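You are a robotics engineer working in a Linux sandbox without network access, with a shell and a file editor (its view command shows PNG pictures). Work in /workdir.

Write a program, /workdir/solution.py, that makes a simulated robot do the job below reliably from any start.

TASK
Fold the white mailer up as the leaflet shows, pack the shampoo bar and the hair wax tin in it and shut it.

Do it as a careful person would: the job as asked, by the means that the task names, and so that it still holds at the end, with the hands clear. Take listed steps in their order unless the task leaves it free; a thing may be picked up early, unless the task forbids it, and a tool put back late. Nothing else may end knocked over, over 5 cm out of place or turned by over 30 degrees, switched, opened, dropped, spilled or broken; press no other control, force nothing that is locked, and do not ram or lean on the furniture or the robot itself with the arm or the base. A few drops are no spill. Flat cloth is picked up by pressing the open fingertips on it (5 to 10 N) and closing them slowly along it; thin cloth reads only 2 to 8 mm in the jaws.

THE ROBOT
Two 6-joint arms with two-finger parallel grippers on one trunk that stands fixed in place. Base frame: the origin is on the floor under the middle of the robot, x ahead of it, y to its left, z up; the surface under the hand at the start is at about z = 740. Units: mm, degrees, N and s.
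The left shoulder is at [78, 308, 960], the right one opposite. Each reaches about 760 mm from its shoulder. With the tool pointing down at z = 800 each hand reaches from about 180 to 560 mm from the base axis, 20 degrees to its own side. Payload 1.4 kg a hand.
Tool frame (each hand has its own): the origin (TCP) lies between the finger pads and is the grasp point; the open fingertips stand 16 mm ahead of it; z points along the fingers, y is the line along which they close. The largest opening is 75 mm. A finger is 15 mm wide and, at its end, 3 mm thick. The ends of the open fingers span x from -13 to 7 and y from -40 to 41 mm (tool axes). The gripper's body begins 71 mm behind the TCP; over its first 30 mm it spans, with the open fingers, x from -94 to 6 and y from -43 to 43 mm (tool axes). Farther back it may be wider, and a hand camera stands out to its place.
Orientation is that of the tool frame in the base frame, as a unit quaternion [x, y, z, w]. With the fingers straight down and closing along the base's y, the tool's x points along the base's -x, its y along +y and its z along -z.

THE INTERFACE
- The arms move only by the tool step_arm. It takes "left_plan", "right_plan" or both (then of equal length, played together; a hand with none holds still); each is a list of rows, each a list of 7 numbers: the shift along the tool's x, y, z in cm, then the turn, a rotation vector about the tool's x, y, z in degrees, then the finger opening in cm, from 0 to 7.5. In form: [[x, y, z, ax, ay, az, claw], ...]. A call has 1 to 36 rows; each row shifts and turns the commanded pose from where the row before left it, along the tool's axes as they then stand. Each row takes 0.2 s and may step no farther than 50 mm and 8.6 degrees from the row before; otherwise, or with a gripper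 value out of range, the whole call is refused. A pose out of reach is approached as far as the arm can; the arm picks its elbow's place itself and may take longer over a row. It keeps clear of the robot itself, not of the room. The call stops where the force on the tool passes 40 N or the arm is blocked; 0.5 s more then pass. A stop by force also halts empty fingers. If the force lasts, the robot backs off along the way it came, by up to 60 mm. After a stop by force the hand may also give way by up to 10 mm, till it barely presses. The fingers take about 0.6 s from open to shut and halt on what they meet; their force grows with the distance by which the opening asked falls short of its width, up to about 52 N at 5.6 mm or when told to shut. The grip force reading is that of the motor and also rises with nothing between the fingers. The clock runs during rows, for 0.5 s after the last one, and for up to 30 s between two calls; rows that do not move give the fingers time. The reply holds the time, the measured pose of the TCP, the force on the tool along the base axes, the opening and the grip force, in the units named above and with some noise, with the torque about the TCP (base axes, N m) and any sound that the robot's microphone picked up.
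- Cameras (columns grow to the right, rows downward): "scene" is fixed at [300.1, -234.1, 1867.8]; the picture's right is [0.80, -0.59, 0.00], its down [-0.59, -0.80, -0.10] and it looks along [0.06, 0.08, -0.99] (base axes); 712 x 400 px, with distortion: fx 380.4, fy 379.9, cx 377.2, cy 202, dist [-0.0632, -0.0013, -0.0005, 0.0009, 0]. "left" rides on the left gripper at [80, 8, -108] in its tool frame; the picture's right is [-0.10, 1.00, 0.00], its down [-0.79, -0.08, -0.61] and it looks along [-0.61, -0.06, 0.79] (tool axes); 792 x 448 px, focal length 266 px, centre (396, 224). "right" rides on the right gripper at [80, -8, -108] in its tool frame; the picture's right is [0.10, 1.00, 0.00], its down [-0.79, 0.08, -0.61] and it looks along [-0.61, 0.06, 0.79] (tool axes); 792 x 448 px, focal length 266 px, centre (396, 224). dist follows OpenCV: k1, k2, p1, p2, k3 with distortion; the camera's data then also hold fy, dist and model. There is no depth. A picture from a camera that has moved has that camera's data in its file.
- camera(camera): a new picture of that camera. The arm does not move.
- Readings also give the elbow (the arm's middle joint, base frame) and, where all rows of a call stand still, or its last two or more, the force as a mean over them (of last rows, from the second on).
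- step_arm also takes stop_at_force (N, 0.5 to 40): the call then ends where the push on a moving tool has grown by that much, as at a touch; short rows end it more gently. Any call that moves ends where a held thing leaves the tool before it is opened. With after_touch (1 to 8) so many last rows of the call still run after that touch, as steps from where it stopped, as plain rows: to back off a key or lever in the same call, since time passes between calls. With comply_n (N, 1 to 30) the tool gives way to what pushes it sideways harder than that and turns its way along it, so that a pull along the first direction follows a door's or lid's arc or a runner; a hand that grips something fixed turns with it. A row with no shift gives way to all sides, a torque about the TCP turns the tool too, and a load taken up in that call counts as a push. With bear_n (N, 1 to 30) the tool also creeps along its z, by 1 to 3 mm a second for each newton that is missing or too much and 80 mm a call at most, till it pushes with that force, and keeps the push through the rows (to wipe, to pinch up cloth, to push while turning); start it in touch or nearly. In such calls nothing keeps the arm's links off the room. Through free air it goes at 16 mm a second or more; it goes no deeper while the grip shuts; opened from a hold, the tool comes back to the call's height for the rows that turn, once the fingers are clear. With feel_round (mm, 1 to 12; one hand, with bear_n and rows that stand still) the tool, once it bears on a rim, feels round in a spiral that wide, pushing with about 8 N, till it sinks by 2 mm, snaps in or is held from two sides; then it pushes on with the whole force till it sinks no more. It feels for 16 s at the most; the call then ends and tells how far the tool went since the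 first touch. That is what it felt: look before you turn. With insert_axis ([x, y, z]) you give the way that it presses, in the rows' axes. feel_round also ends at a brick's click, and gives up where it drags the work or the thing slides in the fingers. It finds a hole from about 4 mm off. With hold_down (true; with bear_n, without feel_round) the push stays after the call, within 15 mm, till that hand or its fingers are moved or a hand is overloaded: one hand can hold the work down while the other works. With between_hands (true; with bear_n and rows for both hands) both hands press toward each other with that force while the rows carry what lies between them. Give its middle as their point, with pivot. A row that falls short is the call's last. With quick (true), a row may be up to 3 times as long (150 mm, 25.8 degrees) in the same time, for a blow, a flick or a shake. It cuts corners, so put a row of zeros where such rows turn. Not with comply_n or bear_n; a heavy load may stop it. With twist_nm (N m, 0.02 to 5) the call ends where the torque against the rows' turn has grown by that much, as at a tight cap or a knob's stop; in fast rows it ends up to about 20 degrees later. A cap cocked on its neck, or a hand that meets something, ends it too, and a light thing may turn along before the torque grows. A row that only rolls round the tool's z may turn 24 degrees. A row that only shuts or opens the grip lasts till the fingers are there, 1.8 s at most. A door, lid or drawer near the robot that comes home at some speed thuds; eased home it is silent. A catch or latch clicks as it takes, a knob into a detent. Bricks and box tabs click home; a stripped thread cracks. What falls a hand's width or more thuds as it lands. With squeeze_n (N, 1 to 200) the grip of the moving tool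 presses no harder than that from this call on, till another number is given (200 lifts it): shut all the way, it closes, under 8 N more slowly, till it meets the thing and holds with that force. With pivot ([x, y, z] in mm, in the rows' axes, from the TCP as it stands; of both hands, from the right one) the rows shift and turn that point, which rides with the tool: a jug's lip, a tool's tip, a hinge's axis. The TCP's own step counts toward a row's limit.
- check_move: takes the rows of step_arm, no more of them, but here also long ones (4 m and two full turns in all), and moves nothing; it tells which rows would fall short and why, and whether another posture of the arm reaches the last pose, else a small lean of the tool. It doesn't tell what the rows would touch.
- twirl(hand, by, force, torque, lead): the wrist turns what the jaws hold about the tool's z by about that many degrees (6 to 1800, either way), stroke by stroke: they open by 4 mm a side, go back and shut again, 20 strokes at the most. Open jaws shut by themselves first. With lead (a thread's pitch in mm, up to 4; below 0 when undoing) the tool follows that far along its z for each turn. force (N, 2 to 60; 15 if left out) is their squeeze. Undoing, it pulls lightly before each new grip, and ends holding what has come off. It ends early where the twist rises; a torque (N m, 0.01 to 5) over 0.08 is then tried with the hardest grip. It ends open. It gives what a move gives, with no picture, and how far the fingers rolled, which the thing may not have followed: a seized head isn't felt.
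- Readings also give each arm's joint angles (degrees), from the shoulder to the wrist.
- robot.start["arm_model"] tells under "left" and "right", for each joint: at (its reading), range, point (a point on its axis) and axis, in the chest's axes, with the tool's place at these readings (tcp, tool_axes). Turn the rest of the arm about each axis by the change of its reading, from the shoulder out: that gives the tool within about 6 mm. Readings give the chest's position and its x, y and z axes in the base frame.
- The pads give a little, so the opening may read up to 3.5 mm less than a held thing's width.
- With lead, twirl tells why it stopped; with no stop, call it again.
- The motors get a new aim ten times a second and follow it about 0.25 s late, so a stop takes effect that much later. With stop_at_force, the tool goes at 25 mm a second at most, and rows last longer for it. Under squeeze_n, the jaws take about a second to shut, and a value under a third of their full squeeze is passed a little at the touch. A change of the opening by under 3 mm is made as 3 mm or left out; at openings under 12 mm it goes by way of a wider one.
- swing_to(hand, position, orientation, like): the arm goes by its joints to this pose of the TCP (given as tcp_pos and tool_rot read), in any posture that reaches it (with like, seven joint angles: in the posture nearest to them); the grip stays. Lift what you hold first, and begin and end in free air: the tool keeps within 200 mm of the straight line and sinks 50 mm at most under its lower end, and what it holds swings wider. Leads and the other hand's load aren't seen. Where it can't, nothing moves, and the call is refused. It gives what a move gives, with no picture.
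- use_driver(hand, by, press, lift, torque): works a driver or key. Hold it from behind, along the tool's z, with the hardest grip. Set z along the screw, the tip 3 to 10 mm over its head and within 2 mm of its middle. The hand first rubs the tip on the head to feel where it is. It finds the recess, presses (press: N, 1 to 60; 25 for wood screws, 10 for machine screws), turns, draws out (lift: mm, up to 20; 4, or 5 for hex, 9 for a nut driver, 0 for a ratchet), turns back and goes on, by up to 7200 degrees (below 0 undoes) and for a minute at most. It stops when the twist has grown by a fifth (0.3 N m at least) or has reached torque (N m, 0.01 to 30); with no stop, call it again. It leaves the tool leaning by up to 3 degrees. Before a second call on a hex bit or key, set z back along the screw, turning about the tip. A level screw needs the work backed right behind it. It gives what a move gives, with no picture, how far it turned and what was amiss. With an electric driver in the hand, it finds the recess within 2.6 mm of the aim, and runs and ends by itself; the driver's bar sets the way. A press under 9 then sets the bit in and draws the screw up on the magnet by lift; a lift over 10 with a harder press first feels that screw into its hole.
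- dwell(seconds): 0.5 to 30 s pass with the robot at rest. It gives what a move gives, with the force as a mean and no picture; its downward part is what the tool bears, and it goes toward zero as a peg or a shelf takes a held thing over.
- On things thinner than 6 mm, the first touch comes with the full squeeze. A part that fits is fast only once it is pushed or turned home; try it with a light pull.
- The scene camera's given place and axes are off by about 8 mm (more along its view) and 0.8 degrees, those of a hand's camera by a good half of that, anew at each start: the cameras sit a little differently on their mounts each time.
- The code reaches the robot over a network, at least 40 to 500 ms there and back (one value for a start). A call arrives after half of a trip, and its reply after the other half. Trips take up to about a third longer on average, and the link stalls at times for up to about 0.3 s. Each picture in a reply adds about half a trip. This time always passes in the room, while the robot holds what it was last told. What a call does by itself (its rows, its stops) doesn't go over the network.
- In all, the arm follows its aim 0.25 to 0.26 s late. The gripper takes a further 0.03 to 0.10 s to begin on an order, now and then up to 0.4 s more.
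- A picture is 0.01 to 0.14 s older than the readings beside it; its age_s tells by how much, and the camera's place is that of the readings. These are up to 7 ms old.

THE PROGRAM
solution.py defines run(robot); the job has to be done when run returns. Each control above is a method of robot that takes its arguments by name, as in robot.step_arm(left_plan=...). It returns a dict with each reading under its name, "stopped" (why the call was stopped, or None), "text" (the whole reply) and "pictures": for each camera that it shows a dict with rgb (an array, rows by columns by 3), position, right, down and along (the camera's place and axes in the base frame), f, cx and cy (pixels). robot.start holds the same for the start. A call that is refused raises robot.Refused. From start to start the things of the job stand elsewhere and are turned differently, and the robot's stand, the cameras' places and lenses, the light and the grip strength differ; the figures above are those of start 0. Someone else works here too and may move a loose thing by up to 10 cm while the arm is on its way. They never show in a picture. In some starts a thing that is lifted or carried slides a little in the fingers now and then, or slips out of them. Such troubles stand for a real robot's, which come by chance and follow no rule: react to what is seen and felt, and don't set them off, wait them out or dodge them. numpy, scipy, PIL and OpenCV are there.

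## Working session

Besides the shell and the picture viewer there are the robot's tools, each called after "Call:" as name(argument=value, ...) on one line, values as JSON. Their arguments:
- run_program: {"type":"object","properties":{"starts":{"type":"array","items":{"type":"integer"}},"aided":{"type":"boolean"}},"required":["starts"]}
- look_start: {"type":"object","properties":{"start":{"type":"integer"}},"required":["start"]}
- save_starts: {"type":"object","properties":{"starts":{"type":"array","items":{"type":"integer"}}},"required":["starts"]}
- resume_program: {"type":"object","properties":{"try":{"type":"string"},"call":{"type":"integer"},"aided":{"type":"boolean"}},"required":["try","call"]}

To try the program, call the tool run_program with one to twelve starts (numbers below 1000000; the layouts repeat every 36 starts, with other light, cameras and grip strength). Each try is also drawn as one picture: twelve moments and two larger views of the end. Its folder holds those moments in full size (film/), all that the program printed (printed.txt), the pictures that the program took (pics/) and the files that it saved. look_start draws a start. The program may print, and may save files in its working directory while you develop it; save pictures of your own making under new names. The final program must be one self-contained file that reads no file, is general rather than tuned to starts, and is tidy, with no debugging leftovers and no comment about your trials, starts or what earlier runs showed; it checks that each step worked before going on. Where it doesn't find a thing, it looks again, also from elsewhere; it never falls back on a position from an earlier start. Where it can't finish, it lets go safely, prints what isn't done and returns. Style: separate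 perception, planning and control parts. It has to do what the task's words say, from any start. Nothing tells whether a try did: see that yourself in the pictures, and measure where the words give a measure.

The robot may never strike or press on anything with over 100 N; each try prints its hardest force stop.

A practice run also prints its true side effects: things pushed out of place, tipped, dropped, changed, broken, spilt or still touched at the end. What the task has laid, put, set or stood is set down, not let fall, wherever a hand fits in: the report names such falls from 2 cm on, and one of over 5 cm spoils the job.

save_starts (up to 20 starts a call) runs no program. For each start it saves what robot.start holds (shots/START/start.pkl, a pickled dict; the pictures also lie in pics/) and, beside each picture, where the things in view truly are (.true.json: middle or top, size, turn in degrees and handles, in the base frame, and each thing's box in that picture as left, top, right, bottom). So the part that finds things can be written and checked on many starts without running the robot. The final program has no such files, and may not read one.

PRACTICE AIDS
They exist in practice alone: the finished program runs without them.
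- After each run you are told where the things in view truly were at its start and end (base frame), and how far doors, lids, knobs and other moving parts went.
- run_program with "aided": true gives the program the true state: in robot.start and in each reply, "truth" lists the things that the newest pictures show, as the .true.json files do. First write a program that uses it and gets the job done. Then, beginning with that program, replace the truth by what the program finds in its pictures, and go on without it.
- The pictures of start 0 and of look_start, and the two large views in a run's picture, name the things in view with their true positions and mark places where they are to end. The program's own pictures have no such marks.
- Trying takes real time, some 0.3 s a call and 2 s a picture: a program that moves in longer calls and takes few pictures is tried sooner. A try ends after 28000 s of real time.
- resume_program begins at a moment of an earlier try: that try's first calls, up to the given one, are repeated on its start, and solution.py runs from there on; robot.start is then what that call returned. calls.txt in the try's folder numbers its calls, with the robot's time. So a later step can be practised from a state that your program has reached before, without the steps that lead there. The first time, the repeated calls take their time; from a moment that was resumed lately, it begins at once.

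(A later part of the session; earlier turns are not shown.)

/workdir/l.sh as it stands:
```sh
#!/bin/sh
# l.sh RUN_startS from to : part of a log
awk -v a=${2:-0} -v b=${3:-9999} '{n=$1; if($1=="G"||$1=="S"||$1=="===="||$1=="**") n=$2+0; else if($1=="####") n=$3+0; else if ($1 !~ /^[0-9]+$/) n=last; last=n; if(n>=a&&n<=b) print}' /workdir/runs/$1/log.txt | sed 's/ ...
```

```bash
cd /workdir && cat dev/y_dev.py dev/z_dev.py dev/dbg.py dev/tail.py dev/head.py; cat tmp/ed.py tmp/ld.py tmp/vw.py
```

```text
# ================================================================ DEV HARNESS
import pickle, os, time, glob, json, sys, traceback
LOGF = open('log.txt', 'w') if '/runs/' in os.getcwd() else None
def log(*a):
    print(*a, file=LOGF, flush=True)
np.set_printoptions(suppress=True, precision=1, linewidth=200)
class Spy:
    def __init__(s, robot, n=0):
        s._r = robot; s.n = n; s.start = robot.start; s.Refused = robot.Refused; s.truth = robot.start.get('truth', []); s.t = 0; s.last = robot.start
        s.txt = open('texts.txt', 'w'); s.told = {}; s.known = {}
    def __getattr__(s, name):
        f = getattr(s._r, name)
        def g(**kw):
            r = f(**kw); s.n += 1
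            print(s.n, name, {k: (len(v) if k.endswith('plan') else v) for k, v in kw.items()}, '\n', r['text'], file=s.txt, flush=True)
            if r.get('truth'): s.truth = r['truth']
            if 't' in r: s.t = r['t']; s.last = r
            s.reply = r
            for l in r['text'].split('\n'):
                if 'heard' in l: log('   **', s.n, l)
            return r
        return g
SHORT = {'front wall':'front','back wall':'back','lid':'lid','tuck flap':'tuck'}
for w, c in (('right','R'),('left','L')):
    SHORT.update({w+' outer wall':'outer'+c, w+' wall top':'top'+c, w+' inner wall':'inner'+c, w+' back ear':'backear'+c, w+' front ear':'frontear'+c, w+' lid wing':'wing'+c})
def truth_of(spy):
    ang = {}; box = None
    for t in spy.truth:
        n = t['name'].replace('white mailer', '').strip()
        if n == '': box = (*t['centre'], t['yaw'], t['tilt'])
        elif n in SHORT: ang[SHORT[n]] = t['now']
    return box, ang
def items_of(spy):
    return {t['name'].split()[-1]: (*t['centre'], t['yaw'], t['tilt']) for t in spy.truth if t['name'] in ('shampoo bar', 'hair wax tin')}
def nm(n): return n.replace('frontear', 'fe').replace('backear', 'be')
def ints(v): return '[' + ' '.join('%.0f' % a for a in v) + ']'
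def changes(spy):
    """truth that has changed since it was last told"""
    box, ang = truth_of(spy); out = []
    for k, v in [('box', box), *items_of(spy).items()]:
        if v and (k not in spy.told or np.abs(np.subtract(v, spy.told[k])).max() >= 2):
            spy.told[k] = v; out.append(k + ints(v))
    for k, v in ang.items():
        if abs(v - spy.told.get(k, 0)) >= 2.5:
            spy.told[k] = v; out.append('%s=%.0f' % (nm(k), v))
    return ' '.join(out)
def errors(rig):
    box, ang = truth_of(rig.robot); B = rig.belief; b = B.x[B.BOX]; A = B.angles()
    s = 'B[%.0f %.0f %.0f]' % (*b[:2], wrap(np.degrees(b[5])))
    if box: s += ' err[%.1f %.1f %.1f]' % (b[0] - box[0], b[1] - box[1], wrap(np.degrees(b[5]) - box[3]))
    return s + ' ' + ' '.join('%s=%.0f/%.0f' % (nm(k), A[k], ang[k]) for k in ang if abs(A[k] - ang[k]) > 3.5)
def caller(skip=('move', 'place', 'play', 'travel', 'logged_play', 'logged_glance', 'logged_sight', 'park', 'carry', 'approach')):
    f = sys._getframe(1); names = []
    while f and len(names) < 1:
        if f.f_code.co_name not in skip: names.append('%s:%d' % (f.f_code.co_name, f.f_lineno))
        f = f.f_back
    return names[0]
def Mf(rig): return rig.belief.frame()
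from scipy.spatial import ConvexHull, cKDTree
def hull_points(H, step=2.5):
    c = ConvexHull(H); P = []
    for t in H[c.simplices]:
        n = int(max(np.linalg.norm(t - np.roll(t, 1, 0), axis=1)) / step) + 1
        i, j = np.mgrid[:n + 1, :n + 1]; k = i + j <= n
        P.append(t[0] + np.outer(i[k] / n, t[1] - t[0]) + np.outer(j[k] / n, t[2] - t[0]))
    P = np.vstack(P); return P[np.unique(np.round(P / (step * 0.7)), axis=0, return_index=True)[1]], c.equations
_HC = {}
def hand_model(h, w):
    k = (h, round(w))
    if k not in _HC:
        parts = [hull_points(H) for H in hand_hulls(h, w)]
        P = np.vstack([p for p, _ in parts]); _HC[k] = (P, np.concatenate([[i] * len(p) for i, (p, _) in enumerate(parts)]), cKDTree(P), [e for _, e in parts])
    return _HC[k]
PARTS = ['f%d' % i for i in range(5)] * 2 + ['body', 'wrist', 'stalk', 'cam']
def hand_dist(h, T, w, X):
    P, part, tree, EQ = hand_model(h, w)
    Y = apply(inv(T), X); d, j = tree.query(Y)
    near = np.nonzero(d < 25)[0]
    if len(near):
        ins = np.min([(Y[near] @ E[:, :3].T + E[:, 3]).max(1) for E in EQ], 0)
        d[near] = np.where(ins < 0, ins, d[near])
    i = d.argmin()
    return d[i], PARTS[part[j[i]]], i
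def hands_gap(TL, wl, TR, wr):
    P, part = hand_model('right', wr)[:2]
    d, a, i = hand_dist('left', TL, wl, apply(TR, P[::5]))
    return '%.0f %s-%s' % (d, a, PARTS[part[::5][i]])
_G = {n: (lambda g: g[inside(PANELS[n][3], g)])(np.mgrid[-214:215:2.5, -113:267:2.5].reshape(2, -1).T) for n in NAMES}
_G = {n: np.vstack([np.c_[g, np.zeros(len(g))], EDGE_AT[EDGE_PANEL == i]]) for i, (n, g) in enumerate(_G.items())}
def box_gaps(h, T, w, angles, limit=12):
    """T in the mailer frame with z=0 on the table"""
    out = []; PP = panel_poses(angles)
    for n in NAMES:
        d, a, i = hand_dist(h, T, w, apply(PP[n], _G[n]) + [0, 0, 1.5])
        if d - 1.5 < limit: out.append('%s:%s %.0f' % (n, a, d - 1.5))
    P, part = hand_model(h, w)[:2]; z = apply(T, P)[:, 2]; k = part >= 10
    if z[k].min() < 25: out.append('table:%s %.0f' % (PARTS[part[k][z[k].argmin()]], z[k].min()))
    return ' | '.join(out)

_play, _look, _glance, _sight, _attempt = Rig.play, Rig.look, Bench.glance, Job.sight, Job.attempt
def logged_play(rig, paths, *a, **k):
    try:
        return _play(rig, paths, *a, **k)
    except Trouble as t:
        log('   !! STOP', t); raise
    finally:
        M = inv(Mf(rig)); spy = rig.robot; s = ''
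        for h in paths:
            r = rig.readings[h]; tip = apply(M @ rig.tool(h), TIP); m = rig.chains[h].margin(r.q)
            s += ' %s%s d%s F%s w%.0f%s' % (h[0], ints(tip), ints(tip - apply(M @ paths[h][-1].pose, TIP)), ints(M[:3, :3] @ r.force), r.opening, ' MARGIN%.0f' % m if m < 4 else '')
        log('%d t%.0f %s%s | %s' % (spy.n, spy.t, caller(), s, changes(spy)))
def logged_look(rig, cam):
    B = rig.belief.copy(); v = _look(rig, cam); spy = rig.robot
    d = {k: a for k, a in v.__dict__.items() if k not in ('shade', 'cool', 'green')}; d['tint'] = rig.tints[cam]; d['rgb'] = np.clip(d['rgb'], 0, 255).astype('uint8')
    pickle.dump((d, B, truth_of(spy), items_of(spy)), open('v_%03d.pkl' % spy.n, 'wb'))
    return v
def logged_glance(self, *cams, **k):
    spy = self.rig.robot; n = spy.n + 1; fit = None; t = time.process_time()
    try:
        fit = _glance(self, *cams, **k); return fit
    finally:
        log('  G %d-%d %s %s %s %.1fs %s | %s' % (n, spy.n, caller(), ''.join(c[0] for c in cams), '%.2f/%d' % (fit.found.mean() if len(fit.found) else 0, len(fit.found)) if fit else 'FAILED', time.process_time() - t, errors(self.rig), changes(spy)))
        pickle.dump((self.belief, k), open('g_%03d.pkl' % spy.n, 'wb'))
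def logged_sight(self, thing, *cams, **k):
    place = _sight(self, thing, *cams, **k); spy = self.rig.robot; t = items_of(spy).get(thing.name.split()[-1])
    log('  S %d %s %s %s %s true %s' % (spy.n, caller(), thing.name.split()[-1], ''.join(c[0] for c in cams), None if place is None else ints(place), t and ints(t)))
    return place
def logged_attempt(self, what, step, creases):
    rig = self.rig; spy = rig.robot; rig.robot = None
    pickle.dump((self, what), open('ck_%d.pkl' % spy.n, 'wb')); rig.robot = spy
    log('==== %d t%.0f %s' % (spy.n, spy.t, what))
    if what == PLAN.get('stop'): raise SystemExit
    if LIMIT[0] < time.time(): log('time limit'); raise SystemExit
    return _attempt(self, what, step, creases)
_withdraw = Bench.withdraw
def logged_withdraw(self):
    log('#### TROUBLE', self.rig.robot.n, repr(sys.exc_info()[1])); TROUBLES.append(1)
    if len(TROUBLES) > PLAN.get('troubles', 99): raise SystemExit
    return _withdraw(self)
TROUBLES = []; LIMIT = [time.time() + 1e6]
def hook():
    Rig.play, Rig.look, Bench.glance, Job.sight, Job.attempt, Bench.withdraw = logged_play, logged_look, logged_glance, logged_sight, logged_attempt, logged_withdraw
PLAN = {}
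def run(robot):
    hook(); PLAN.update(json.load(open('/workdir/tmp/plan.json'))); LIMIT[0] = time.time() + 60 * PLAN.get('minutes', 1e4)
    start = os.getcwd().split('start')[-1].split('_')[0]; res = PLAN.get('resume', {}).get(start)
    if res:
        job, first = pickle.load(open(glob.glob('/workdir/runs/%s*/ck_%d.pkl' % tuple(res))[0], 'rb'))
        job.rig.robot = Spy(robot, res[1])
        job.things = {h: BAR if t == BAR.name else TIN for h, t in job.things.items()}
    else:
        job = Job(Rig(Spy(robot))); first = None
    steps = job.steps()
    if first: steps = steps[[s[0] for s in steps].index(first):]
    try:
        for step in steps:
            if step[0] in PLAN.get('skip', []): continue
            if not job.attempt(*step):
                log('GAVE UP', step[0]); return
        log('DONE', job.rig.robot.t, errors(job.rig)); job.rig.robot.told = {}; log(changes(job.rig.robot))
    except SystemExit:
        log('EXIT')
    except Exception:
        log('CRASH', traceback.format_exc())
Thing.__reduce__ = lambda self: (str, (self.name,))
def draw(B,view,s=1,hands=True,pts=False,flip=True):
    img=cv2.resize(np.clip(view.rgb[:,:,::-1],0,255).astype('uint8'),None,fx=s,fy=s,interpolation=cv2.INTER_CUBIC)
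    Tc=B.camera(view)
    def line(a,b,col):
        if a[2]>20 and b[2]>20:
            u=np.clip((view.pixels(np.array([a,b]))+0.5)*s-0.5,-9000,9000)
            cv2.line(img,tuple((u[0]*16).astype(int).tolist()),tuple((u[1]*16).astype(int).tolist()),col,1,cv2.LINE_AA,4)
    if pts:
        e=Outline(view,Tc,B.box(),B.angles(),B.robot_depth(view,Tc))
        if len(e.uv):
          off,fd=e.match(view,3)
          for u,f,o,g in zip(e.uv,e.core,off,fd):
            cv2.circle(img,tuple((((u+0.5)*s-0.5)*16).astype(int).tolist()),20,((0,200,0) if f else (255,120,0)) if g and abs(o)<1.5 else (0,0,255),-1,cv2.LINE_AA,4)
    else:
      PP=panel_poses(B.angles())
      for n in NAMES:
        T=inv(Tc)@B.box()@PP[n]; P=np.array([[x,y,0] for x,y in PANELS[n][3]],float)
        P[:,2]=1.5*np.sign(inv(T)[2,3]); Y=apply(T,P)
        for a,b in zip(Y,np.roll(Y,-1,0)): line(a,b,(0,0,255))
    if hands:
      for h,r in view.readings.items():
        T=inv(Tc)@B.tool(h,r.pose,r.q)
        for H in hand_hulls(h,r.opening)[:None if h!=view.name else 11]:
            Y=apply(T,H)
            if (Y[:,2]>15).all():
                hull=cv2.convexHull((((view.pixels(Y)+0.5)*s-0.5)*16).astype(np.int32)); cv2.polylines(img,[hull],True,(0,255,255),1,cv2.LINE_AA,4)
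    return img[::-1,::-1].copy() if flip and view.name!='scene' else img
def tile(ims,f='tmp/a.png',cols=2,w=1584):
    ims=[cv2.resize(i,(ims[0].shape[1],ims[0].shape[0])) for i in ims]
    while len(ims)%cols: ims.append(np.zeros_like(ims[0]))
    im=np.vstack([np.hstack(ims[i:i+cols]) for i in range(0,len(ims),cols)])
    s=min(1,w/im.shape[1]); cv2.imwrite(f,cv2.resize(im,None,fx=s,fy=s,interpolation=cv2.INTER_AREA))
import sys as _s, types as _t
_m = _t.ModuleType('prog'); _m.__dict__.update(globals()); _s.modules['prog'] = _m
__name__ = 'prog'
def sub(f,a,b):
    f='/workdir/dev/'+f
    s=open(f).read(); assert s.count(a)==1,(f,a,s.count(a)); open(f,'w').write(s.replace(a,b))
def between(f,a,b,new):
    """replaces from the start of a up to (not including) b"""
    f='/workdir/dev/'+f
    s=open(f).read(); assert s.count(a)==1,(f,a,s.count(a)); i=s.index(a); j=s.index(b,i+1) if b else len(s); open(f,'w').write(s[:i]+new+s[j:])
import sys,pickle,glob; sys.path.insert(0,'/workdir/tmp/dry')
from solution import *
def rundir(run):
    return glob.glob('/workdir/runs/%s*'%run)[0]
def mkview(d):
    v=View.__new__(View); v.__dict__.update(d); v.rgb=v.rgb.astype('float32')+0.5
    red, green, blue = np.log(v.rgb + 4).transpose(2, 0, 1)
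    v.shade, v.cool, v.green = (green + blue) / 2, blue - red, green - (red + blue) / 2
    return v
def load(run,n):
    d,B,t,*it=pickle.load(open(rundir(run)+'/v_%03d.pkl'%n,'rb'))
    v=mkview(d); v.balance(d.get('tint') or v.wood_tint()); v.items=it[0] if it else {}; return v,B,t
def after(run,n):
    fs=sorted(glob.glob(rundir(run)+'/g_*.pkl'),key=lambda f:int(f.split('_')[-1][:-4]))
    return next(pickle.load(open(f,'rb')) for f in fs if int(f.split('_')[-1][:-4])>=n)
def views(run):
    return sorted(int(f.split('_')[-1][:-4]) for f in glob.glob(rundir(run)+'/v_*.pkl'))
exec(open('/workdir/tmp/ld.py').read())
# vw.py RUN n n n : pictures with the belief after the glance; n+ shows edge points; n- raw
ims=[]
for a in sys.argv[2:]:
    n=int(a.rstrip('+-b')); v,B,t=load(sys.argv[1],n)
    if not a.endswith('b'):
        try: B=after(sys.argv[1],n)[0]
        except StopIteration: pass
    if a.endswith('-'):
        im=np.clip(v.rgb[:,:,::-1],0,255).astype('uint8'); im=im[::-1,::-1].copy() if v.name!='scene' else im
    else: im=draw(B,v,pts=a.endswith('+'))
    cv2.putText(im,'%d %s'%(n,v.name),(5,18),0,0.6,(255,0,255),2); ims.append(im)
tile(ims,'/workdir/tmp/a.png',cols=2 if len(ims)>1 else 1)
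```

```bash
cd /workdir && grep -h -i -E "stopped|short by|out of reach" runs/075_*/texts.txt | cut -c1-260 | sort | uniq -c | sort -rn | head -30; cat dev/dry.py; cat tmp/g2.py
```

```text
      2 stopped in row 20 (left hand): the held thing left the tool; the commanded pose is now the measured one
      2 left hand out of reach, approached as far as the arm can: row 6 (row 6: the arm would meet the other arm; short by 6.0 mm and 1.0 degrees)
      1 left hand out of reach, approached as far as the arm can: row 9 (row 9: the arm would meet the other arm; short by 6.0 mm and 1.0 degrees)
      1 left hand out of reach, approached as far as the arm can: row 9 (row 9: the arm would meet the other arm; short by 5.0 mm and 1.0 degrees)
      1 left hand out of reach, approached as far as the arm can: row 8 (row 8: the arm would meet the other arm; short by 6.0 mm and 2.0 degrees)
      1 left hand out of reach, approached as far as the arm can: row 7 (row 7: the arm would meet the other arm; short by 8.0 mm and 1.0 degrees)
      1 left hand out of reach, approached as far as the arm can: row 7 (row 7: the arm would meet the other arm; short by 6.0 mm and 1.0 degrees)
      1 left hand out of reach, approached as far as the arm can: row 5 (row 5: the arm would meet the other arm; short by 6.0 mm and 1.0 degrees)
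      1 left hand out of reach, approached as far as the arm can: row 4 (row 4: the arm would meet the other arm; short by 4.0 mm and 1.0 degrees)
      1 left hand out of reach, approached as far as the arm can: row 3 (row 3: joint 4 at its end (1 is at the shoulder); short by 5.0 mm and 1.0 degrees)
      1 left hand out of reach, approached as far as the arm can: row 3 (row 3: joint 4 at its end (1 is at the shoulder); short by 3.0 mm and 0.0 degrees)
      1 left hand out of reach, approached as far as the arm can: row 3 (row 3: joint 4 at its end (1 is at the shoulder); short by 13.0 mm and 2.0 degrees)
      1 left hand out of reach, approached as far as the arm can: row 2 (row 2: the arm would meet the other arm; short by 4.0 mm and 1.0 degrees)
      1 left hand out of reach, approached as far as the arm can: row 2 (row 2: joint 4 at its end (1 is at the shoulder); short by 12.0 mm and 2.0 degrees)
      1 left hand out of reach, approached as far as the arm can: row 10 (row 10: the arm would meet the other arm; short by 5.0 mm and 1.0 degrees)
      1 left hand out of reach, approached as far as the arm can: row 1 (row 1: the arm would meet the other arm; short by 20.0 mm and 3.0 degrees)
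      1 left hand out of reach, approached as far as the arm can: row 1 (row 1: the arm would meet the other arm; short by 14.0 mm and 1.0 degrees)
      1 left hand out of reach, approached as far as the arm can: row 1 (row 1: the arm would meet the other arm; short by 11.0 mm and 1.0 degrees)
      1 left hand out of reach, approached as far as the arm can: row 1 (row 1: the arm would meet the other arm; short by 10.0 mm and 1.0 degrees)
"""Kinematic dry run: prints the smallest joint margin and gaps for every play."""
import sys, pickle; sys.path.insert(0, '/workdir/tmp/dry')
import solution as S
from solution import *
def seg(P, a, b):
    d = b - a; u = np.clip((P - a) @ d / (d @ d), 0, 1)
    return np.linalg.norm(P - a - u[:, None] * d, axis=1)
def rod_points(rods): return [(a + np.linspace(0, 1, 12)[:, None] * (b - a), r) for a, b, r in rods]
_G2 = {n: np.vstack([g[::5], EDGE_AT[EDGE_PANEL == NAMES.index(n)]]) for n, g in S._G.items()}
def all_gaps(rig, T, q, w, M, angles, hands):
    out = {}
    PP = panel_poses(angles); pts = {n: apply(M, apply(PP[n], _G2[n]) + [0, 0, 1.5]) for n in NAMES}
    rods = {h: rig.chains[h].rods(q[h]) for h in HANDS}
    cloud = {h: apply(T[h], hand_model(h, w[h])[0][::6]) for h in HANDS}
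    for h in hands:
        c = h[0] + ':'
        for n, P in pts.items():
            if np.linalg.norm(P - apply(T[h], [-20, 0, -80]), axis=1).min() < 150:
                d, a, i = hand_dist(h, T[h], w[h], P); out[c + a + '-' + n] = d - 1.5
            out[c + 'rod-' + n] = min((seg(P, a, b) - r).min() for a, b, r in rods[h]) - 1.5
        part = hand_model(h, w[h])[1][::6]
        out[c + 'body-table'] = cloud[h][part >= 10, 2].min() - TABLE
        box = lambda P: np.linalg.norm(np.maximum(0, np.c_[P[:, 0] - 175, 795 - P[:, 2], P[:, 2] - 925]), axis=1).min()
        out[c + 'beam'] = min([box(cloud[h])] + [box(P) - r for P, r in rod_points(rods[h])]) - 5
    if np.linalg.norm(T['left'][:3, 3] - T['right'][:3, 3]) < 420:
        d, a, i = hand_dist('left', T['left'], w['left'], cloud['right']); out['HANDS ' + a + '-' + PARTS[hand_model('right', w['right'])[1][::6][i]]] = d - 10
        out['RODS'] = min([(seg(cloud[o], a, b) - r).min() for h, o in (HANDS, HANDS[::-1]) for a, b, r in rods[h]] + [(seg(P, a, b) - r - r2).min() for a, b, r in rods['left'] for P, r2 in rod_points(rods['right'])]) - 10
    return out
_aim = Stroke.aim
def aim2(self, angle, moment=0.0):
    a = _aim(self, angle, moment); a.state = self.state(angle); return a
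Stroke.aim = aim2
_within = Aim.within
def within2(self, T):
    a = _within(self, T)
    if hasattr(self, 'state'): a.state = self.state
    return a
Aim.within = within2
HOLD = ['r']
class Fake:
    n = 0; t = 0
    def __init__(s, start): s.start = start; s.truth = []
    def dwell(s, **k): pass
class DryRig(Rig):
    limit = 6; quiet = False
    def tool(self, h):
        return self.arms[h].aim.pose if self.arms[h].aim else Rig.tool(self, h)
    def wait(self, s): pass
    def place(self, hand, *aims, within=1.0, **o): return self.move(hand, *aims, **o)
    def play(self, paths, step=20, swing=6, **o):
        import inspect
        names = [f.function for f in inspect.stack()[1:9] if f.function not in ('move', 'place', 'play', 'travel', 'approach', 'carry', 'park')]
        line = [f.lineno for f in inspect.stack()[1:9] if f.function not in ('move', 'place', 'play', 'travel', 'approach', 'carry', 'park')][0]
        M = Mf(self); worst = {}; mar = (999,)
        for k, goals in enumerate(zip(*paths.values())):
            begin = {h: self.arms[h].aim for h in paths}
            n = max(1, int(max(max(apart(begin[h].pose, g.pose)[0] / 20, apart(begin[h].pose, g.pose)[1] / 10) for h, g in zip(paths, goals))))
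            for i in range(n):
                st = self.belief.angles()
                for h, g in zip(paths, goals):
                    a = begin[h].toward(g, (i + 1) / n); c = self.chains[h]
                    q, short = c.solve(a.pose, self.arms[h].q); self.arms[h].q = q; self.arms[h].aim = a
                    qc = q + c.jacobian(q).T @ a.load / Arm.STIFFNESS
                    m = np.degrees(np.minimum(qc - c.limits[:, 0], c.limits[:, 1] - qc)); mar = min(mar, (m.min() - short, h[0], int(m.argmin()) + 1, k))
                    if hasattr(g, 'state'):
                        s0 = getattr(begin[h], 'state', g.state)
                        st.update({p: s0.get(p, v) + (v - s0.get(p, v)) * (i + 1) / n for p, v in g.state.items()})
                        if i == n - 1: a.state = g.state
                if not self.quiet:
                    G = all_gaps(self, {h: self.arms[h].aim.pose for h in HANDS}, {h: self.arms[h].q for h in HANDS}, {h: self.arms[h].aim.opening for h in HANDS}, M, st, HANDS if any(hasattr(g, 'state') for g in goals) else paths)
                    for key, d in G.items():
                        if d < self.limit and d < worst.get(key, (99,))[0]: worst[key] = (d, k)
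        self.worst_margin = min(getattr(self, 'worst_margin', (999,)), (*mar, names[0] + ':%d' % line))
        if not self.quiet:
            txt = ' '.join('%s %.0f@%d' % (key, *v) for key, v in sorted(worst.items(), key=lambda kv: kv[1]) if not ('f0' in key and v[0] > -3.5) and not (key[2:4] in ('f1','f2','f4') and key[0] == HOLD[0] and key.endswith(('earR', 'front'))))
            if txt or mar[0] < 15: print('%-22s' % ('/'.join(names[:2][::-1]) + ':%d' % line), 'margin %.0f %s j%d@%d |' % mar, txt)
        return True
def make(x, y, yaw, start=26, **angles):
    rig = DryRig(Fake(pickle.load(open('/workdir/shots/%d/start.pkl' % start, 'rb'))))
    rig.belief.move_box(level_pose(x, y, yaw), 1, 1); rig.belief.expect(1, **angles)
    job = Job(rig); rig.quiet = True; job.park(*HANDS); rig.quiet = False
    return job
S.log = lambda *a, **k: None
def glance(self, *cams, slid=0, fingertips=False, **bent):
    self.belief.expect(1, **bent)
Job.glance = glance
def follow(self, hand, *aims, **k): self.move(hand, *aims)
Job.follow = follow
s=open('/workdir/tmp/g1.py').read()
s=s[:s.index("    R=turn(X,8)")]+'''
    row=[]
    for tilt,y,F,rad,dx in ((8,22,24,44,0),(8,22,20,44,0),(8,27,24,44,0),(8,22,24,39,0),(8,26,21,42,0),(8,22,24,44,-15),(8,22,24,44,15),(8,26,20,41,-8)):
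        R=turn(X,tilt)@job.inside_axes(near)
        Th,qh=cmd(holder,tip_at(R,[x,y,3]).pushing(-F*UP)); st=Stroke('front',rad,x+dx*near[0],stroke.axes,{})
        G=[]
        for ang in range(95,152,8):
            TT={holder:Th,pusher:cmd(pusher,st.aim(ang,150))[0]}; G.append(float(hands_gap(TT['left'],0,TT['right'],0).split()[0]))
        row.append(min(G))
    print(run,row)
'''
exec(s)
```

```bash
cd /workdir && ./l.sh 075_start26 60 400 | cut -c1-190 | head -230
```

```text
60 t82 drag:1354 l[-40 -83 75] d[0 -1 2] F[-6 5 -1] w30 r[-37 237 75] d[-2 -1 2] F[-6 1 -1] w30
  G 61-62 drag:1355 lr 0.98/341 0.2s B[336 -38 -167] err[-7.5 6.9 -0.5] 
63 t84 drag:1358 l[-39 -80 12] d[2 1 -1] F[0 0 2] w0 r[-36 239 13] d[-1 1 0] F[-4 0 0] w0
64 t86 drag:1359 l[-39 -82 2] d[1 -1 -1] F[3 -4 7] w0 r[-36 238 1] d[-1 -1 -2] F[-1 0 7] w0
65 t89 drag:1362 l[-126 -98 1] d[-4 -3 -2] F[0 4 5] w0 r[-45 212 2] d[-2 -3 -1] F[3 2 5] w0 | box[388 -10 742 -178 0]
66 t92 drag:1368 l[-39 -83 79] d[0 0 -2] F[1 0 -1] w0 r[-36 240 81] d[0 2 -1] F[-7 -1 -2] w0
  G 67-69 drag:1369 slr 0.99/618 0.3s B[382 -3 -178] err[-6.3 7.2 0.1] 
70 t96 centre_blank:1520 l[41 -344 180] d[2 0 0] F[-6 1 2] w75 r[62 334 180] d[-2 -1 0] F[-2 0 0] w74
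71 t99 calibrate:1409 l[60 -42 56] d[-1 -1 1] F[0 0 1] w75
  G 72-72 calibrate:1410 l 0.92/173 0.1s B[381 -3 -178] err[-6.8 6.9 0.1] 
73 t103 calibrate:1409 l[48 -27 52] d[1 0 -3] F[-1 0 1] w75
  G 74-74 calibrate:1410 l 0.93/175 0.1s B[381 -4 -178] err[-6.8 6.3 0.1] 
75 t106 calibrate:1409 l[33 -12 61] d[-1 0 1] F[3 -4 -1] w75
  G 76-76 calibrate:1410 l 0.97/199 0.2s B[381 -4 -178] err[-6.8 6.2 0.1] 
77 t109 calibrate:1411 l[38 -345 179] d[-1 0 -1] F[0 0 -1] w75
78 t112 calibrate:1409 r[70 81 55] d[-1 1 0] F[-2 -2 0] w74
  G 79-79 calibrate:1410 r 0.98/175 0.1s B[381 -4 -178] err[-7.2 6.5 0.1] 
80 t116 calibrate:1409 r[56 69 55] d[0 1 0] F[-1 -1 -1] w74
  G 81-81 calibrate:1410 r 0.91/195 0.1s B[381 -3 -178] err[-7.3 6.8 0.1] 
82 t118 calibrate:1409 r[40 56 60] d[1 0 0] F[2 2 0] w74
  G 83-83 calibrate:1410 r 0.98/169 0.1s B[381 -3 -178] err[-7.2 6.6 0.1] 
84 t121 calibrate:1411 r[63 337 180] d[0 2 0] F[0 0 -2] w74
==== 84 t121 raise the back wall
85 t125 hold:1310 l[1 -24 18] d[1 1 3] F[2 -1 -2] w27
  G 86-86 hold:1310 l 0.95/124 0.1s B[380 -4 -178] err[-7.9 5.6 -0.1] 
87 t126 hold:1310 l[-1 -25 16] d[-1 0 1] F[-4 1 -2] w0
88 t130 hold:1311 l[0 -28 -1] d[0 -3 -4] F[2 -2 23] w0 | box[389 -12 741 -178 0]
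89 t133 prise:1530 r[0 237 17] d[0 -2 0] F[4 1 3] w71
  G 90-90 prise:1530 r 0.90/118 0.1s B[380 -5 -178] err[-8.9 7.1 0.1] 
91 t134 prise:1530 r[-1 238 17] d[-1 -1 0] F[0 0 1] w71
92 t135 prise:1530 r[0 239 15] d[0 0 -1] F[-2 0 -1] w71
93 t139 prise:1531 r[1 230 3] d[1 -1 -1] F[3 4 3] w69
94 t145 prise:1541 r[-4 161 113] d[-4 -24 -9] F[2 3 0] w69 | lid=5
95 t150 prise:1542 r[0 251 22] d[0 0 -2] F[1 0 -1] w69
  G 96-96 prise:1543 r 0.89/120 0.1s B[380 -7 -178] err[-8.5 5.3 -0.0] 
97 t153 get_under:1550 r[0 282 12] d[0 3 4] F[3 0 6] w33
  G 98-98 get_under:1550 r 0.90/144 0.1s B[380 -7 -178] err[-8.5 5.1 0.1] 
99 t155 get_under:1550 r[1 276 7] d[1 -3 -1] F[6 -3 4] w6
100 t156 get_under:1550 r[1 278 5] d[1 -1 -2] F[-2 1 -1] w0
101 t157 get_under:1550 r[0 279 6] d[0 0 -2] F[0 0 0] w0
102 t158 get_under:1550 r[0 279 6] d[0 0 -1] F[-3 1 -1] w0
103 t160 get_under:1551 r[-2 259 1] d[-2 1 0] F[-2 3 0] w0
105 t170 raise_back:1590 r[-1 -12 199] d[-1 -2 1] F[-2 1 1] w0 | tuck=4 back=91 lid=22
106 t173 raise_back:1591 r[-1 113 197] d[-1 1 -1] F[-2 1 0] w0 | back=63 lid=14
107 t176 raise_back:1592 r[-2 70 56] d[-2 2 7] F[3 2 6] w0 | lid=10 back=70 tuck=1
108 t179 bend:1326 r[-2 7 40] d[-2 -2 11] F[-3 3 5] w0 | back=138 beL=-5 beR=-5
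109 t180 bend:1334 r[-2 6 38] d[-2 -3 9] F[0 3 6] w0 | beL=-9 beR=-9
110 t181 bend:1334 r[-2 5 37] d[-2 -4 8] F[0 5 8] w0 | back=140 lid=6 beL=-11 beR=-11
111 t182 bend:1334 r[-2 5 36] d[-2 -5 8] F[-3 3 7] w0
112 t183 bend:1334 r[-1 4 35] d[-1 -5 6] F[-2 4 10] w0 | lid=2 beL=-16 beR=-16
113 t184 bend:1334 r[-1 4 34] d[-1 -6 6] F[4 5 10] w0 | back=143
114 t185 bend:1334 r[-1 4 34] d[-1 -6 6] F[-1 4 9] w0
116 t196 set_upright:1558 r[-2 78 44] d[-2 0 0] F[3 -1 1] w0 | back=85 lid=8 beL=-8 beR=-8
  G 117-118 set_upright:1559 rs 0.95/200 0.2s B[382 -5 -178] err[-7.0 6.7 -0.1] beR=-4/-8
119 t198 raise_back:1599 r[0 141 44] d[-1 1 0] F[2 -1 0] w0
120 t202 let_go:1315 l[5 -27 14] d[3 -2 -1] F[-3 0 -3] w0
121 t204 let_go:1316 l[0 -72 66] d[0 -2 -4] F[-1 1 -1] w0
  G 122-124 raise_back:1601 slr 0.93/411 0.3s B[382 -5 -178] err[-7.3 6.7 -0.2] beR=-3/-8
==== 124 t204 raise the front wall
125 t209 raise_front:1612 r[-1 50 193] d[-1 0 0] F[0 1 0] w30
126 t211 raise_front:1613 r[1 50 189] d[1 0 -3] F[-2 -1 0] w3
127 t213 raise_front:1614 l[21 -140 26] d[1 0 1] F[0 0 1] w0
  G 128-128 raise_front:1614 l 0.92/154 0.1s B[382 -5 -178] err[-7.3 6.7 0.2] beR=-3/-8
129 t214 raise_front:1614 l[20 -139 25] d[0 1 0] F[-2 0 0] w0
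130 t217 raise_front:1616 r[1 147 168] d[1 1 0] F[0 0 0] w3 | box[392 -23 754 -178 13] tuck=-2 back=72
131 t219 get_under:1550 l[20 -127 7] d[0 -1 0] F[0 -1 1] w0
132 t220 get_under:1550 l[18 -125 9] d[-2 1 1] F[1 0 0] w0
133 t221 get_under:1550 l[19 -126 8] d[-1 0 1] F[-1 0 1] w0
134 t222 get_under:1550 l[19 -126 8] d[-1 0 1] F[-2 -1 0] w0
135 t225 get_under:1551 l[17 -94 3] d[-3 1 2] F[0 -1 2] w0
136 t228 raise_front:1619 r[0 52 192] d[0 1 0] F[6 7 -3] w3 | box[392 -27 748 -178 4] back=92
137 t230 raise_front:1620 r[0 51 193] d[0 1 0] F[1 0 0] w30 | box[392 -27 746 -178 5] back=89
  G 138-139 raise_front:1625 ls 0.95/260 0.2s B[383 -21 -177] err[-9.1 6.5 0.5] front=14/1 back=83/89 beR=-4/-8
140 t234 hold:1310 r[19 22 16] d[-1 0 1] F[0 0 1] w0 | back=83
  G 141-141 hold:1310 r 0.60/80 0.1s B[384 -23 -178] err[-8.2 5.3 -0.3] front=14/1 beR=-3/-8
142 t236 hold:1310 r[20 22 15] d[0 0 0] F[0 -2 0] w0
143 t240 hold:1311 r[29 23 -2] d[9 1 -5] F[0 -1 25] w0 | box[392 -28 741 -178 0] front=11
  G 144-144 raise_front:1628 l 0.90/103 0.1s B[384 -21 -179] err[-8.0 6.6 -0.6] beR=-4/-8
145 t243 raise_front:1629 l[19 -64 48] d[-1 5 6] F[1 -5 0] w0 | front=75
146 t246 bend:1326 l[23 -25 25] d[3 -11 -1] F[5 -9 7] w0 | front=138 feR=-6 feL=-6
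147 t248 bend:1334 l[22 -24 24] d[2 -10 -2] F[5 -11 8] w0 | feR=-11 feL=-11
148 t248 bend:1334 l[22 -24 23] d[2 -9 -3] F[4 -10 9] w0 | front=141
149 t249 bend:1334 l[22 -24 22] d[2 -9 -3] F[2 -9 9] w0 | feR=-15 feL=-15
150 t250 bend:1334 l[22 -24 22] d[2 -9 -4] F[3 -10 10] w0
151 t251 bend:1334 l[22 -23 22] d[2 -9 -4] F[1 -11 12] w0 | feR=-17 feL=-17
152 t252 bend:1334 l[22 -23 21] d[2 -9 -4] F[4 -11 14] w0
154 t263 set_upright:1558 l[22 -75 40] d[2 0 1] F[-1 1 0] w0 | front=86 feR=-9 feL=-9
  G 155-156 set_upright:1559 ls 0.95/257 0.2s B[385 -23 -178] err[-7.1 6.2 0.1] beR=-2/-8 feL=-5/-9
157 t265 raise_front:1632 l[20 -127 68] d[0 0 -1] F[-1 2 -3] w0
158 t269 let_go:1315 r[21 23 14] d[0 1 -1] F[0 0 -2] w0
159 t274 let_go:1316 r[19 139 237] d[-1 -1 -1] F[-3 -2 2] w0
160 t276 raise_front:1634 l[42 -366 181] d[0 -1 1] F[0 0 -2] w75 r[66 316 178] d[-1 1 -2] F[3 -1 0] w75
  G 161-163 raise_front:1635 slr 0.90/549 0.3s B[385 -23 -178] err[-7.4 5.6 0.3] beR=-3/-8
==== 163 t276 turn the mailer
164 t282 face_front:1649 r[37 -60 84] d[0 -2 3] F[0 -1 2] w30
  G 165-165 face_front:1649 r 0.97/117 0.1s B[386 -23 -178] err[-6.4 5.9 0.3] beR=-3/-8
166 t284 face_front:1649 r[38 -58 81] d[0 0 0] F[2 2 0] w30
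167 t285 face_front:1650 r[20 -53 39] d[0 2 -1] F[0 -4 0] w30
168 t286 face_front:1650 r[21 -54 39] d[1 1 -1] F[2 3 0] w30
169 t288 face_front:1651 r[21 -56 40] d[1 -1 0] F[0 1 0] w3
170 t294 face_front:1654 r[24 -5 40] d[-2 -1 0] F[2 1 1] w3 | box[425 -4 743 -90 1] front=83 back=80
171 t295 release:1321 r[21 -55 41] d[-1 2 1] F[1 -1 0] w30 | box[425 -4 741 -90 0]
172 t297 release:1322 r[45 -61 106] d[-1 0 1] F[0 0 -1] w30
173 t300 face_front:1658 r[343 -82 181] d[0 1 1] F[-1 0 0] w75
  G 174-176 face_front:1659 slr 0.95/702 0.3s B[420 2 -90] err[-5.3 5.7 -0.0] 
==== 176 t300 fold the left wall
177 t305 take_front:1669 r[63 -59 67] d[0 1 0] F[0 0 0] w30
  G 178-178 take_front:1669 r 0.84/148 0.1s B[418 2 -90] err[-6.6 5.8 -0.2] 
179 t307 take_front:1669 r[63 -60 68] d[0 0 0] F[-1 2 -1] w30
180 t308 take_front:1670 r[44 -56 33] d[0 -1 0] F[2 -3 2] w30
181 t310 take_front:1671 r[43 -54 32] d[-1 1 0] F[2 -2 2] w2
182 t314 take_front:1672 r[46 -58 28] d[2 -6 -5] F[0 0 19] w3 | front=90
  G 183-184 fold_side:1781 ls 0.96/402 0.2s B[419 2 -90] err[-6.1 5.7 0.3] 
185 t318 fold_ear:1683 l[-126 71 11] d[0 -1 -2] F[2 -8 3] w23
  G 186-186 fold_ear:1683 l 0.87/156 0.1s B[419 1 -90] err[-6.1 5.4 0.4] 
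187 t320 fold_ear:1683 l[-125 69 9] d[1 -3 -3] F[0 -1 0] w0
188 t321 fold_ear:1683 l[-125 73 14] d[0 1 1] F[0 0 -2] w0
189 t322 fold_ear:1684 l[-104 73 9] d[1 1 2] F[-1 1 2] w0
190 t323 fold_ear:1684 l[-106 71 7] d[0 -1 0] F[-1 1 0] w0 | beL=-5
191 t326 fold_ear:1685 l[-94 30 13] d[-2 2 -2] F[-3 6 -5] w0 | box[425 -4 743 -90 1] beL=65 back=86
192 t329 bend:1326 l[-57 40 13] d[-1 1 0] F[-3 -5 4] w0 | beL=160 back=67
194 t339 fold_ear:1688 l[-78 25 15] d[0 0 0] F[1 -2 -1] w0 | beL=102
195 t341 fold_ear:1690 l[-137 24 23] d[2 -1 -2] F[1 0 -2] w0 | beL=95
  G 196-197 fold_ear:1691 ls 0.78/409 0.2s B[420 2 -90] err[-5.2 6.0 0.3] 
198 t346 fold_ear:1683 l[-127 -72 21] d[-1 -2 -1] F[-3 0 4] w0
  G 199-199 fold_ear:1683 l 0.93/155 0.1s B[419 1 -90] err[-6.0 4.6 0.3] 
200 t348 fold_ear:1683 l[-128 -71 21] d[-3 0 -1] F[-3 -1 1] w0
201 t349 fold_ear:1684 l[-126 -49 20] d[-21 22 3] F[-10 -1 7] w0 | feL=20
202 t350 fold_ear:1684 l[-126 -50 17] d[-21 20 0] F[-8 -4 5] w0
203 t351 fold_ear:1684 l[-126 -50 17] d[-20 21 0] F[-9 2 5] w0
204 t352 fold_ear:1684 l[-125 -50 17] d[-20 21 0] F[-8 2 4] w0
205 t355 fold_ear:1685 l[-93 -24 19] d[0 2 1] F[-2 -7 2] w0 | feL=80
206 t358 bend:1326 l[-56 -41 18] d[0 -4 1] F[0 4 0] w0 | feL=166
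208 t368 fold_ear:1688 l[-79 -23 16] d[-1 0 -1] F[1 3 0] w0 | feL=113
209 t370 fold_ear:1690 l[-139 -25 26] d[-1 -1 -1] F[1 2 -2] w0 | feL=99
  G 210-211 fold_ear:1691 ls 0.97/304 0.2s B[419 1 -90] err[-6.4 6.4 0.1] feL=94/99
212 t375 line_up_ears:1710 l[-69 13 16] d[3 1 3] F[-1 -2 1] w50
213 t376 line_up_ears:1710 l[-73 12 12] d[-1 0 -1] F[0 0 1] w50
214 t380 line_up_ears:1711 l[-80 12 12] d[0 0 -1] F[0 1 -1] w5 | feL=91 beL=91
215 t382 release:1321 l[-81 11 12] d[-1 -1 -1] F[-1 0 0] w30
216 t384 release:1322 l[-80 -15 89] d[0 1 1] F[-1 0 -1] w30
  G 217-218 line_up_ears:1714 ls 0.95/298 0.2s B[419 2 -90] err[-4.7 6.8 0.1] 
219 t391 nudge_back:1702 l[-101 67 96] d[-1 -2 -1] F[0 -8 0] w0 | back=85
220 t393 nudge_back:1703 l[-169 44 97] d[1 0 -1] F[0 4 -1] w0
  G 221-222 nudge_back:1704 ls 0.94/429 0.2s B[419 2 -90] err[-4.7 6.7 0.1] 
223 t396 raise_side:1724 l[-240 -15 27] d[-2 0 -1] F[0 1 0] w0
  G 224-224 raise_side:1724 l 0.94/241 0.1s B[418 2 -90] err[-5.7 6.6 0.3] 
225 t397 raise_side:1724 l[-239 -17 26] d[-1 -2 -2] F[0 0 -1] w0
226 t398 raise_side:1724 l[-238 -13 29] d[0 2 1] F[0 0 -1] w0
227 t402 raise_side:1725 r[48 -53 38] d[-1 0 0] F[-3 5 -1] w3 | box[424 -5 752 -90 7] outerR=7
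228 t404 get_under:1550 l[-223 -16 9] d[0 -1 2] F[0 1 0] w0
229 t404 get_under:1550 l[-223 -15 8] d[1 0 1] F[1 -2 1] w0
230 t406 get_under:1550 l[-223 -15 8] d[0 0 1] F[1 -2 0] w0
231 t408 get_under:1551 l[-195 -13 2] d[-1 2 1] F[-2 3 -1] w0
232 t412 raise_side:1727 r[48 -61 28] d[4 -8 -5] F[1 3 20] w3 | box[423 -8 742 -90 0] topL=3 outerR=1 outerL=5
  G 233-233 raise_side:1729 l 0.94/245 0.1s B[416 -2 -90] err[-7.0 5.5 0.1] 
234 t418 raise_side:1730 l[-77 -16 114] d[3 -1 2] F[-4 -2 1] w0 | innerL=6 topL=7 outerL=88
235 t422 roll_over:1754 l[-66 -2 58] d[2 -2 0] F[-6 -2 3] w63 | topL=48 innerL=13
236 t427 roll_over:1755 l[-70 0 30] d[4 0 -1] F[-8 -2 -3] w21 | innerL=63 topL=97 feL=94
237 t430 roll_over:1758 l[-74 0 33] d[0 0 0] F[-5 -3 0] w14 | innerL=93 topL=78 feL=89
238 t433 roll_over:1758 l[-76 0 35] d[2 0 2] F[0 3 0] w11 | innerL=111 topL=66
239 t435 roll_over:1763 l[-78 0 33] d[2 0 1] F[-2 0 0] w10 | innerL=108 topL=70
240 t438 roll_over:1764 l[-80 -1 26] d[0 -1 -6] F[0 0 11] w10
241 t441 roll_over:1763 l[-79 1 28] d[1 1 -4] F[0 1 0] w9
   ** 242 heard: click
242 t445 roll_over:1764 l[-84 -6 17] d[-4 -6 -15] F[1 2 17] w10 | innerL=97 topL=84 back=88
243 t450 release:1321 l[-82 -2 23] d[-2 -2 -9] F[0 1 -3] w30
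244 t452 release:1322 l[-80 -38 125] d[0 -1 -1] F[-1 0 -1] w30
245 t456 release:1321 r[40 -51 32] d[0 -1 -1] F[1 -1 0] w30
246 t458 release:1322 r[62 -50 113] d[1 1 1] F[0 1 -1] w30
247 t461 fold_side:1797 l[-343 -87 179] d[0 -1 -1] F[0 -3 -1] w75 r[337 -85 177] d[0 1 -3] F[0 -2 -1] w75
  G 248-250 fold_side:1798 slr 0.94/691 0.3s B[416 -2 -90] err[-6.5 6.1 -0.3] 
==== 250 t461 fold the right wall
251 t466 take_front:1669 l[-63 -51 67] d[0 1 -1] F[0 0 1] w30
  G 252-252 take_front:1669 l 0.83/152 0.1s B[416 -3 -90] err[-7.5 5.3 -0.4] 
253 t468 take_front:1669 l[-63 -52 66] d[0 0 -2] F[0 1 1] w30
254 t469 take_front:1670 l[-44 -51 34] d[0 1 1] F[-1 0 0] w30
255 t471 take_front:1671 l[-42 -50 33] d[2 2 0] F[0 1 2] w2
256 t475 take_front:1672 l[-46 -52 31] d[-2 0 -2] F[0 0 21] w3
  G 257-258 fold_side:1781 rs 0.93/273 0.2s B[416 -2 -91] err[-7.4 5.6 0.5] 
259 t479 fold_ear:1683 r[125 71 19] d[-1 1 3] F[1 0 1] w0
  G 260-260 fold_ear:1683 r 0.81/129 0.1s B[416 0 -90] err[-6.7 8.4 0.6] 
261 t480 fold_ear:1683 r[125 71 16] d[0 0 0] F[0 -1 3] w0
262 t482 fold_ear:1684 r[105 70 11] d[0 0 0] F[1 0 1] w0
263 t485 fold_ear:1685 r[94 29 10] d[1 3 0] F[3 3 -3] w0 | beR=65
264 t488 bend:1326 r[55 36 8] d[0 -2 -3] F[1 -3 2] w0 | beR=170
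265 t489 bend:1334 r[55 37 9] d[-1 0 -2] F[1 -2 1] w0
267 t499 fold_ear:1688 r[78 26 12] d[0 2 1] F[0 -2 -5] w0 | beR=107
268 t500 fold_ear:1690 r[137 24 20] d[-1 0 0] F[-1 1 -1] w0 | beR=103
  G 269-270 fold_ear:1691 rs 0.93/232 0.2s B[416 -1 -90] err[-7.2 7.2 -0.4] 
271 t506 fold_ear:1683 r[127 -71 24] d[1 0 2] F[1 0 2] w0
  G 272-272 fold_ear:1683 r 0.87/107 0.1s B[415 0 -90] err[-8.1 8.0 -0.5] 
273 t507 fold_ear:1683 r[125 -71 23] d[0 0 0] F[0 1 -1] w0
274 t508 fold_ear:1684 r[106 -72 17] d[0 -1 -1] F[1 -1 1] w0 | feR=-4
275 t512 fold_ear:1685 r[90 -22 19] d[-2 4 1] F[1 -6 1] w0 | feR=85
276 t515 bend:1326 r[54 -39 18] d[-2 -2 0] F[1 3 0] w0 | feR=166
278 t525 fold_ear:1688 r[78 -22 17] d[-1 2 -1] F[-2 4 -2] w0 | feR=115
279 t526 fold_ear:1690 r[138 -23 28] d[0 0 0] F[-1 -1 0] w0 | feR=99
  G 280-281 fold_ear:1691 rs 0.93/214 0.2s B[416 -1 -90] err[-7.1 7.1 -0.3] feR=92/99
282 t532 line_up_ears:1710 r[72 14 16] d[0 2 3] F[1 -2 2] w50
283 t533 line_up_ears:1710 r[72 11 11] d[0 -1 -2] F[0 0 2] w50
284 t534 line_up_ears:1710 r[72 11 11] d[0 -1 -2] F[-1 1 -2] w50
285 t537 line_up_ears:1711 r[81 13 13] d[1 1 0] F[-1 1 -1] w5 | beR=94 feR=94
286 t539 release:1321 r[81 13 13] d[1 1 0] F[0 0 -2] w30
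287 t541 release:1322 r[79 -15 89] d[-1 0 0] F[0 0 -2] w30
  G 288-289 line_up_ears:1714 rs 0.93/199 0.2s B[416 -2 -90] err[-7.0 5.6 -0.3] 
290 t545 raise_side:1724 r[238 -15 29] d[0 0 1] F[-2 -3 1] w0
  G 291-291 raise_side:1724 r 0.83/230 0.1s B[416 -2 -90] err[-7.2 5.7 -0.3] 
292 t546 raise_side:1724 r[239 -14 28] d[1 1 0] F[-1 -2 1] w0
293 t550 raise_side:1725 l[-47 -50 38] d[1 2 0] F[1 1 1] w3 | box[423 -7 752 -91 7]
294 t552 get_under:1550 r[223 -16 5] d[-1 -1 -3] F[-2 -4 2] w0
295 t553 get_under:1550 r[223 -17 7] d[0 -2 -1] F[1 0 -1] w0
296 t554 get_under:1550 r[224 -15 7] d[0 0 0] F[-1 -1 0] w0
297 t556 get_under:1551 r[193 -13 1] d[0 2 0] F[2 2 0] w0
298 t560 raise_side:1727 l[-48 -54 31] d[-4 -2 -2] F[-1 -1 23] w3 | box[422 -5 742 -91 0] topR=3 outerR=5
  G 299-299 raise_side:1729 r 0.87/218 0.1s B[414 2 -90] err[-7.9 7.5 0.6] 
300 t566 raise_side:1730 r[80 -13 114] d[-1 2 2] F[1 6 -2] w0 | innerR=6 topR=7 outerR=88
301 t570 roll_over:1754 r[66 1 58] d[-2 1 -1] F[6 1 3] w62 | topR=47 innerR=13 outerR=90
302 t575 roll_over:1755 r[72 3 32] d[-2 3 0] F[7 -2 0] w21 | topR=99 innerR=59
303 t578 roll_over:1758 r[77 3 34] d[3 3 1] F[-1 3 -1] w13 | topR=75 innerR=96 feR=91 beR=90
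304 t582 roll_over:1758 r[78 3 35] d[0 3 3] F[0 2 0] w11 | topR=64 innerR=113
305 t584 roll_over:1763 r[80 3 34] d[0 3 2] F[3 -1 1] w10 | topR=70 innerR=109
306 t586 roll_over:1764 r[79 -2 25] d[-1 -2 -7] F[-1 1 8] w10
307 t589 roll_over:1763 r[80 2 29] d[0 2 -3] F[1 0 -1] w9 | topR=73
   ** 308 heard: click
308 t593 roll_over:1764 r[80 -7 19] d[0 -7 -13] F[-3 3 16] w10 | innerR=99 topR=81
309 t598 release:1321 r[81 1 27] d[1 1 -5] F[0 0 -1] w30
310 t600 release:1322 r[80 -34 125] d[0 2 0] F[0 0 -1] w30
311 t605 release:1321 l[-39 -51 33] d[0 -1 0] F[0 -2 1] w30
312 t607 release:1322 l[-59 -51 114] d[1 -1 1] F[1 3 -3] w30
```

```bash
cd /workdir && grep -n -B3 -A14 "held thing left" runs/075_start1/texts.txt | cut -c1-300 | head -60; echo -----; grep -n -B2 -A12 -m2 "would meet" runs/075_start13/texts.txt | cut -c1-300 | head -60
```

```text
3761-left joints allow a turn about the tool's z of: [160.0, -80.0]
3762-chest position: [0.1, -0.0, 960.1]
3763-chest axes: [[1.0, 0.0, 0.0], [0.0, 1.0, 0.0], [0.0, 0.0, 1.0]]
3764:stopped in row 20 (left hand): the held thing left the tool; the commanded pose is now the measured one
3765-253 step_arm {'left_plan': 4} 
3766- t: 428.1
3767-left_tcp_pos: [408.3, 71.9, 782.9]
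3768-left_tool_rot: [-0.015, 0.955, -0.091, 0.281]
3769-left_force: [0.9, 5.2, -3.0]
3770-left_wrist_torque: [0.06, -0.13, -0.01]
3771-left_gripper_width: 20.9
3772-left_grasp_force: 5.3
3773-left_joint angles: [33.7, 28.3, 0.0, 123.2, -4.7, 99.3, 32.7]
3774-left_elbow: [181.1, 218.9, 1192.1]
3775-right_tcp_pos: [359.4, -46.2, 791.2]
3776-right_tool_rot: [-0.674, 0.693, 0.178, 0.184]
3777-right_force: [-0.3, -0.7, 2.3]
3778-right_wrist_torque: [0.27, -0.06, -0.03]
-----
2028-left_joint angles: [17.9, 46.8, 0.0, 99.4, 16.9, 41.8, 19.1]
2029-left_elbow: [262.1, 234.8, 1140.9]
2030:left hand out of reach, approached as far as the arm can: row 9 (row 9: the arm would meet the other arm; short by 6.0 mm and 1.0 degrees)
2031-right_tcp_pos: [393.5, -34.6, 756.7]
2032-right_tool_rot: [0.0, 0.976, -0.087, 0.199]
2033-right_force: [-1.5, -0.7, 26.0]
2034-right_wrist_torque: [0.12, -0.07, 0.0]
2035-right_gripper_width: 0.0
2036-right_grasp_force: 42.0
2037-right_joint angles: [43.6, 45.9, 0.0, 93.4, 30.6, 113.0, 41.6]
2038-right_elbow: [212.0, -154.9, 1144.1]
2039-left joints allow a turn about the tool's z of: [10.0, 0.0]
2040-chest position: [-0.2, -0.0, 959.9]
2041-chest axes: [[1.0, 0.0, 0.0004], [0.0, 1.0, -0.0001], [-0.0004, 0.0001, 1.0]]
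2042-144 step_arm {'left_plan': 2} 
--
2177-left_joint angles: [18.8, 47.3, 0.0, 100.9, 18.0, 45.9, 16.6]
2178-left_elbow: [263.0, 231.0, 1139.0]
2179:left hand out of reach, approached as far as the arm can: row 6 (row 6: the arm would meet the other arm; short by 6.0 mm and 1.0 degrees)
2180-right_tcp_pos: [393.4, -34.8, 756.6]
2181-right_tool_rot: [0.001, 0.976, -0.088, 0.199]
2182-right_force: [-1.9, -1.3, 25.2]
2183-right_wrist_torque: [0.04, -0.12, -0.02]
2184-right_gripper_width: 0.0
2185-right_grasp_force: 41.1
2186-right_joint angles: [43.6, 45.9, 0.0, 93.4, 30.7, 113.0, 41.7]
2187-right_elbow: [212.0, -154.9, 1144.1]
2188-left joints allow a turn about the tool's z of: [0.0, -20.0]
2189-chest position: [-0.2, -0.0, 959.9]
2190-chest axes: [[1.0, 0.0, 0.0003], [0.0, 1.0, -0.0001], [-0.0003, 0.0001, 1.0]]
2191-151 camera {'camera': 'left'} 
```

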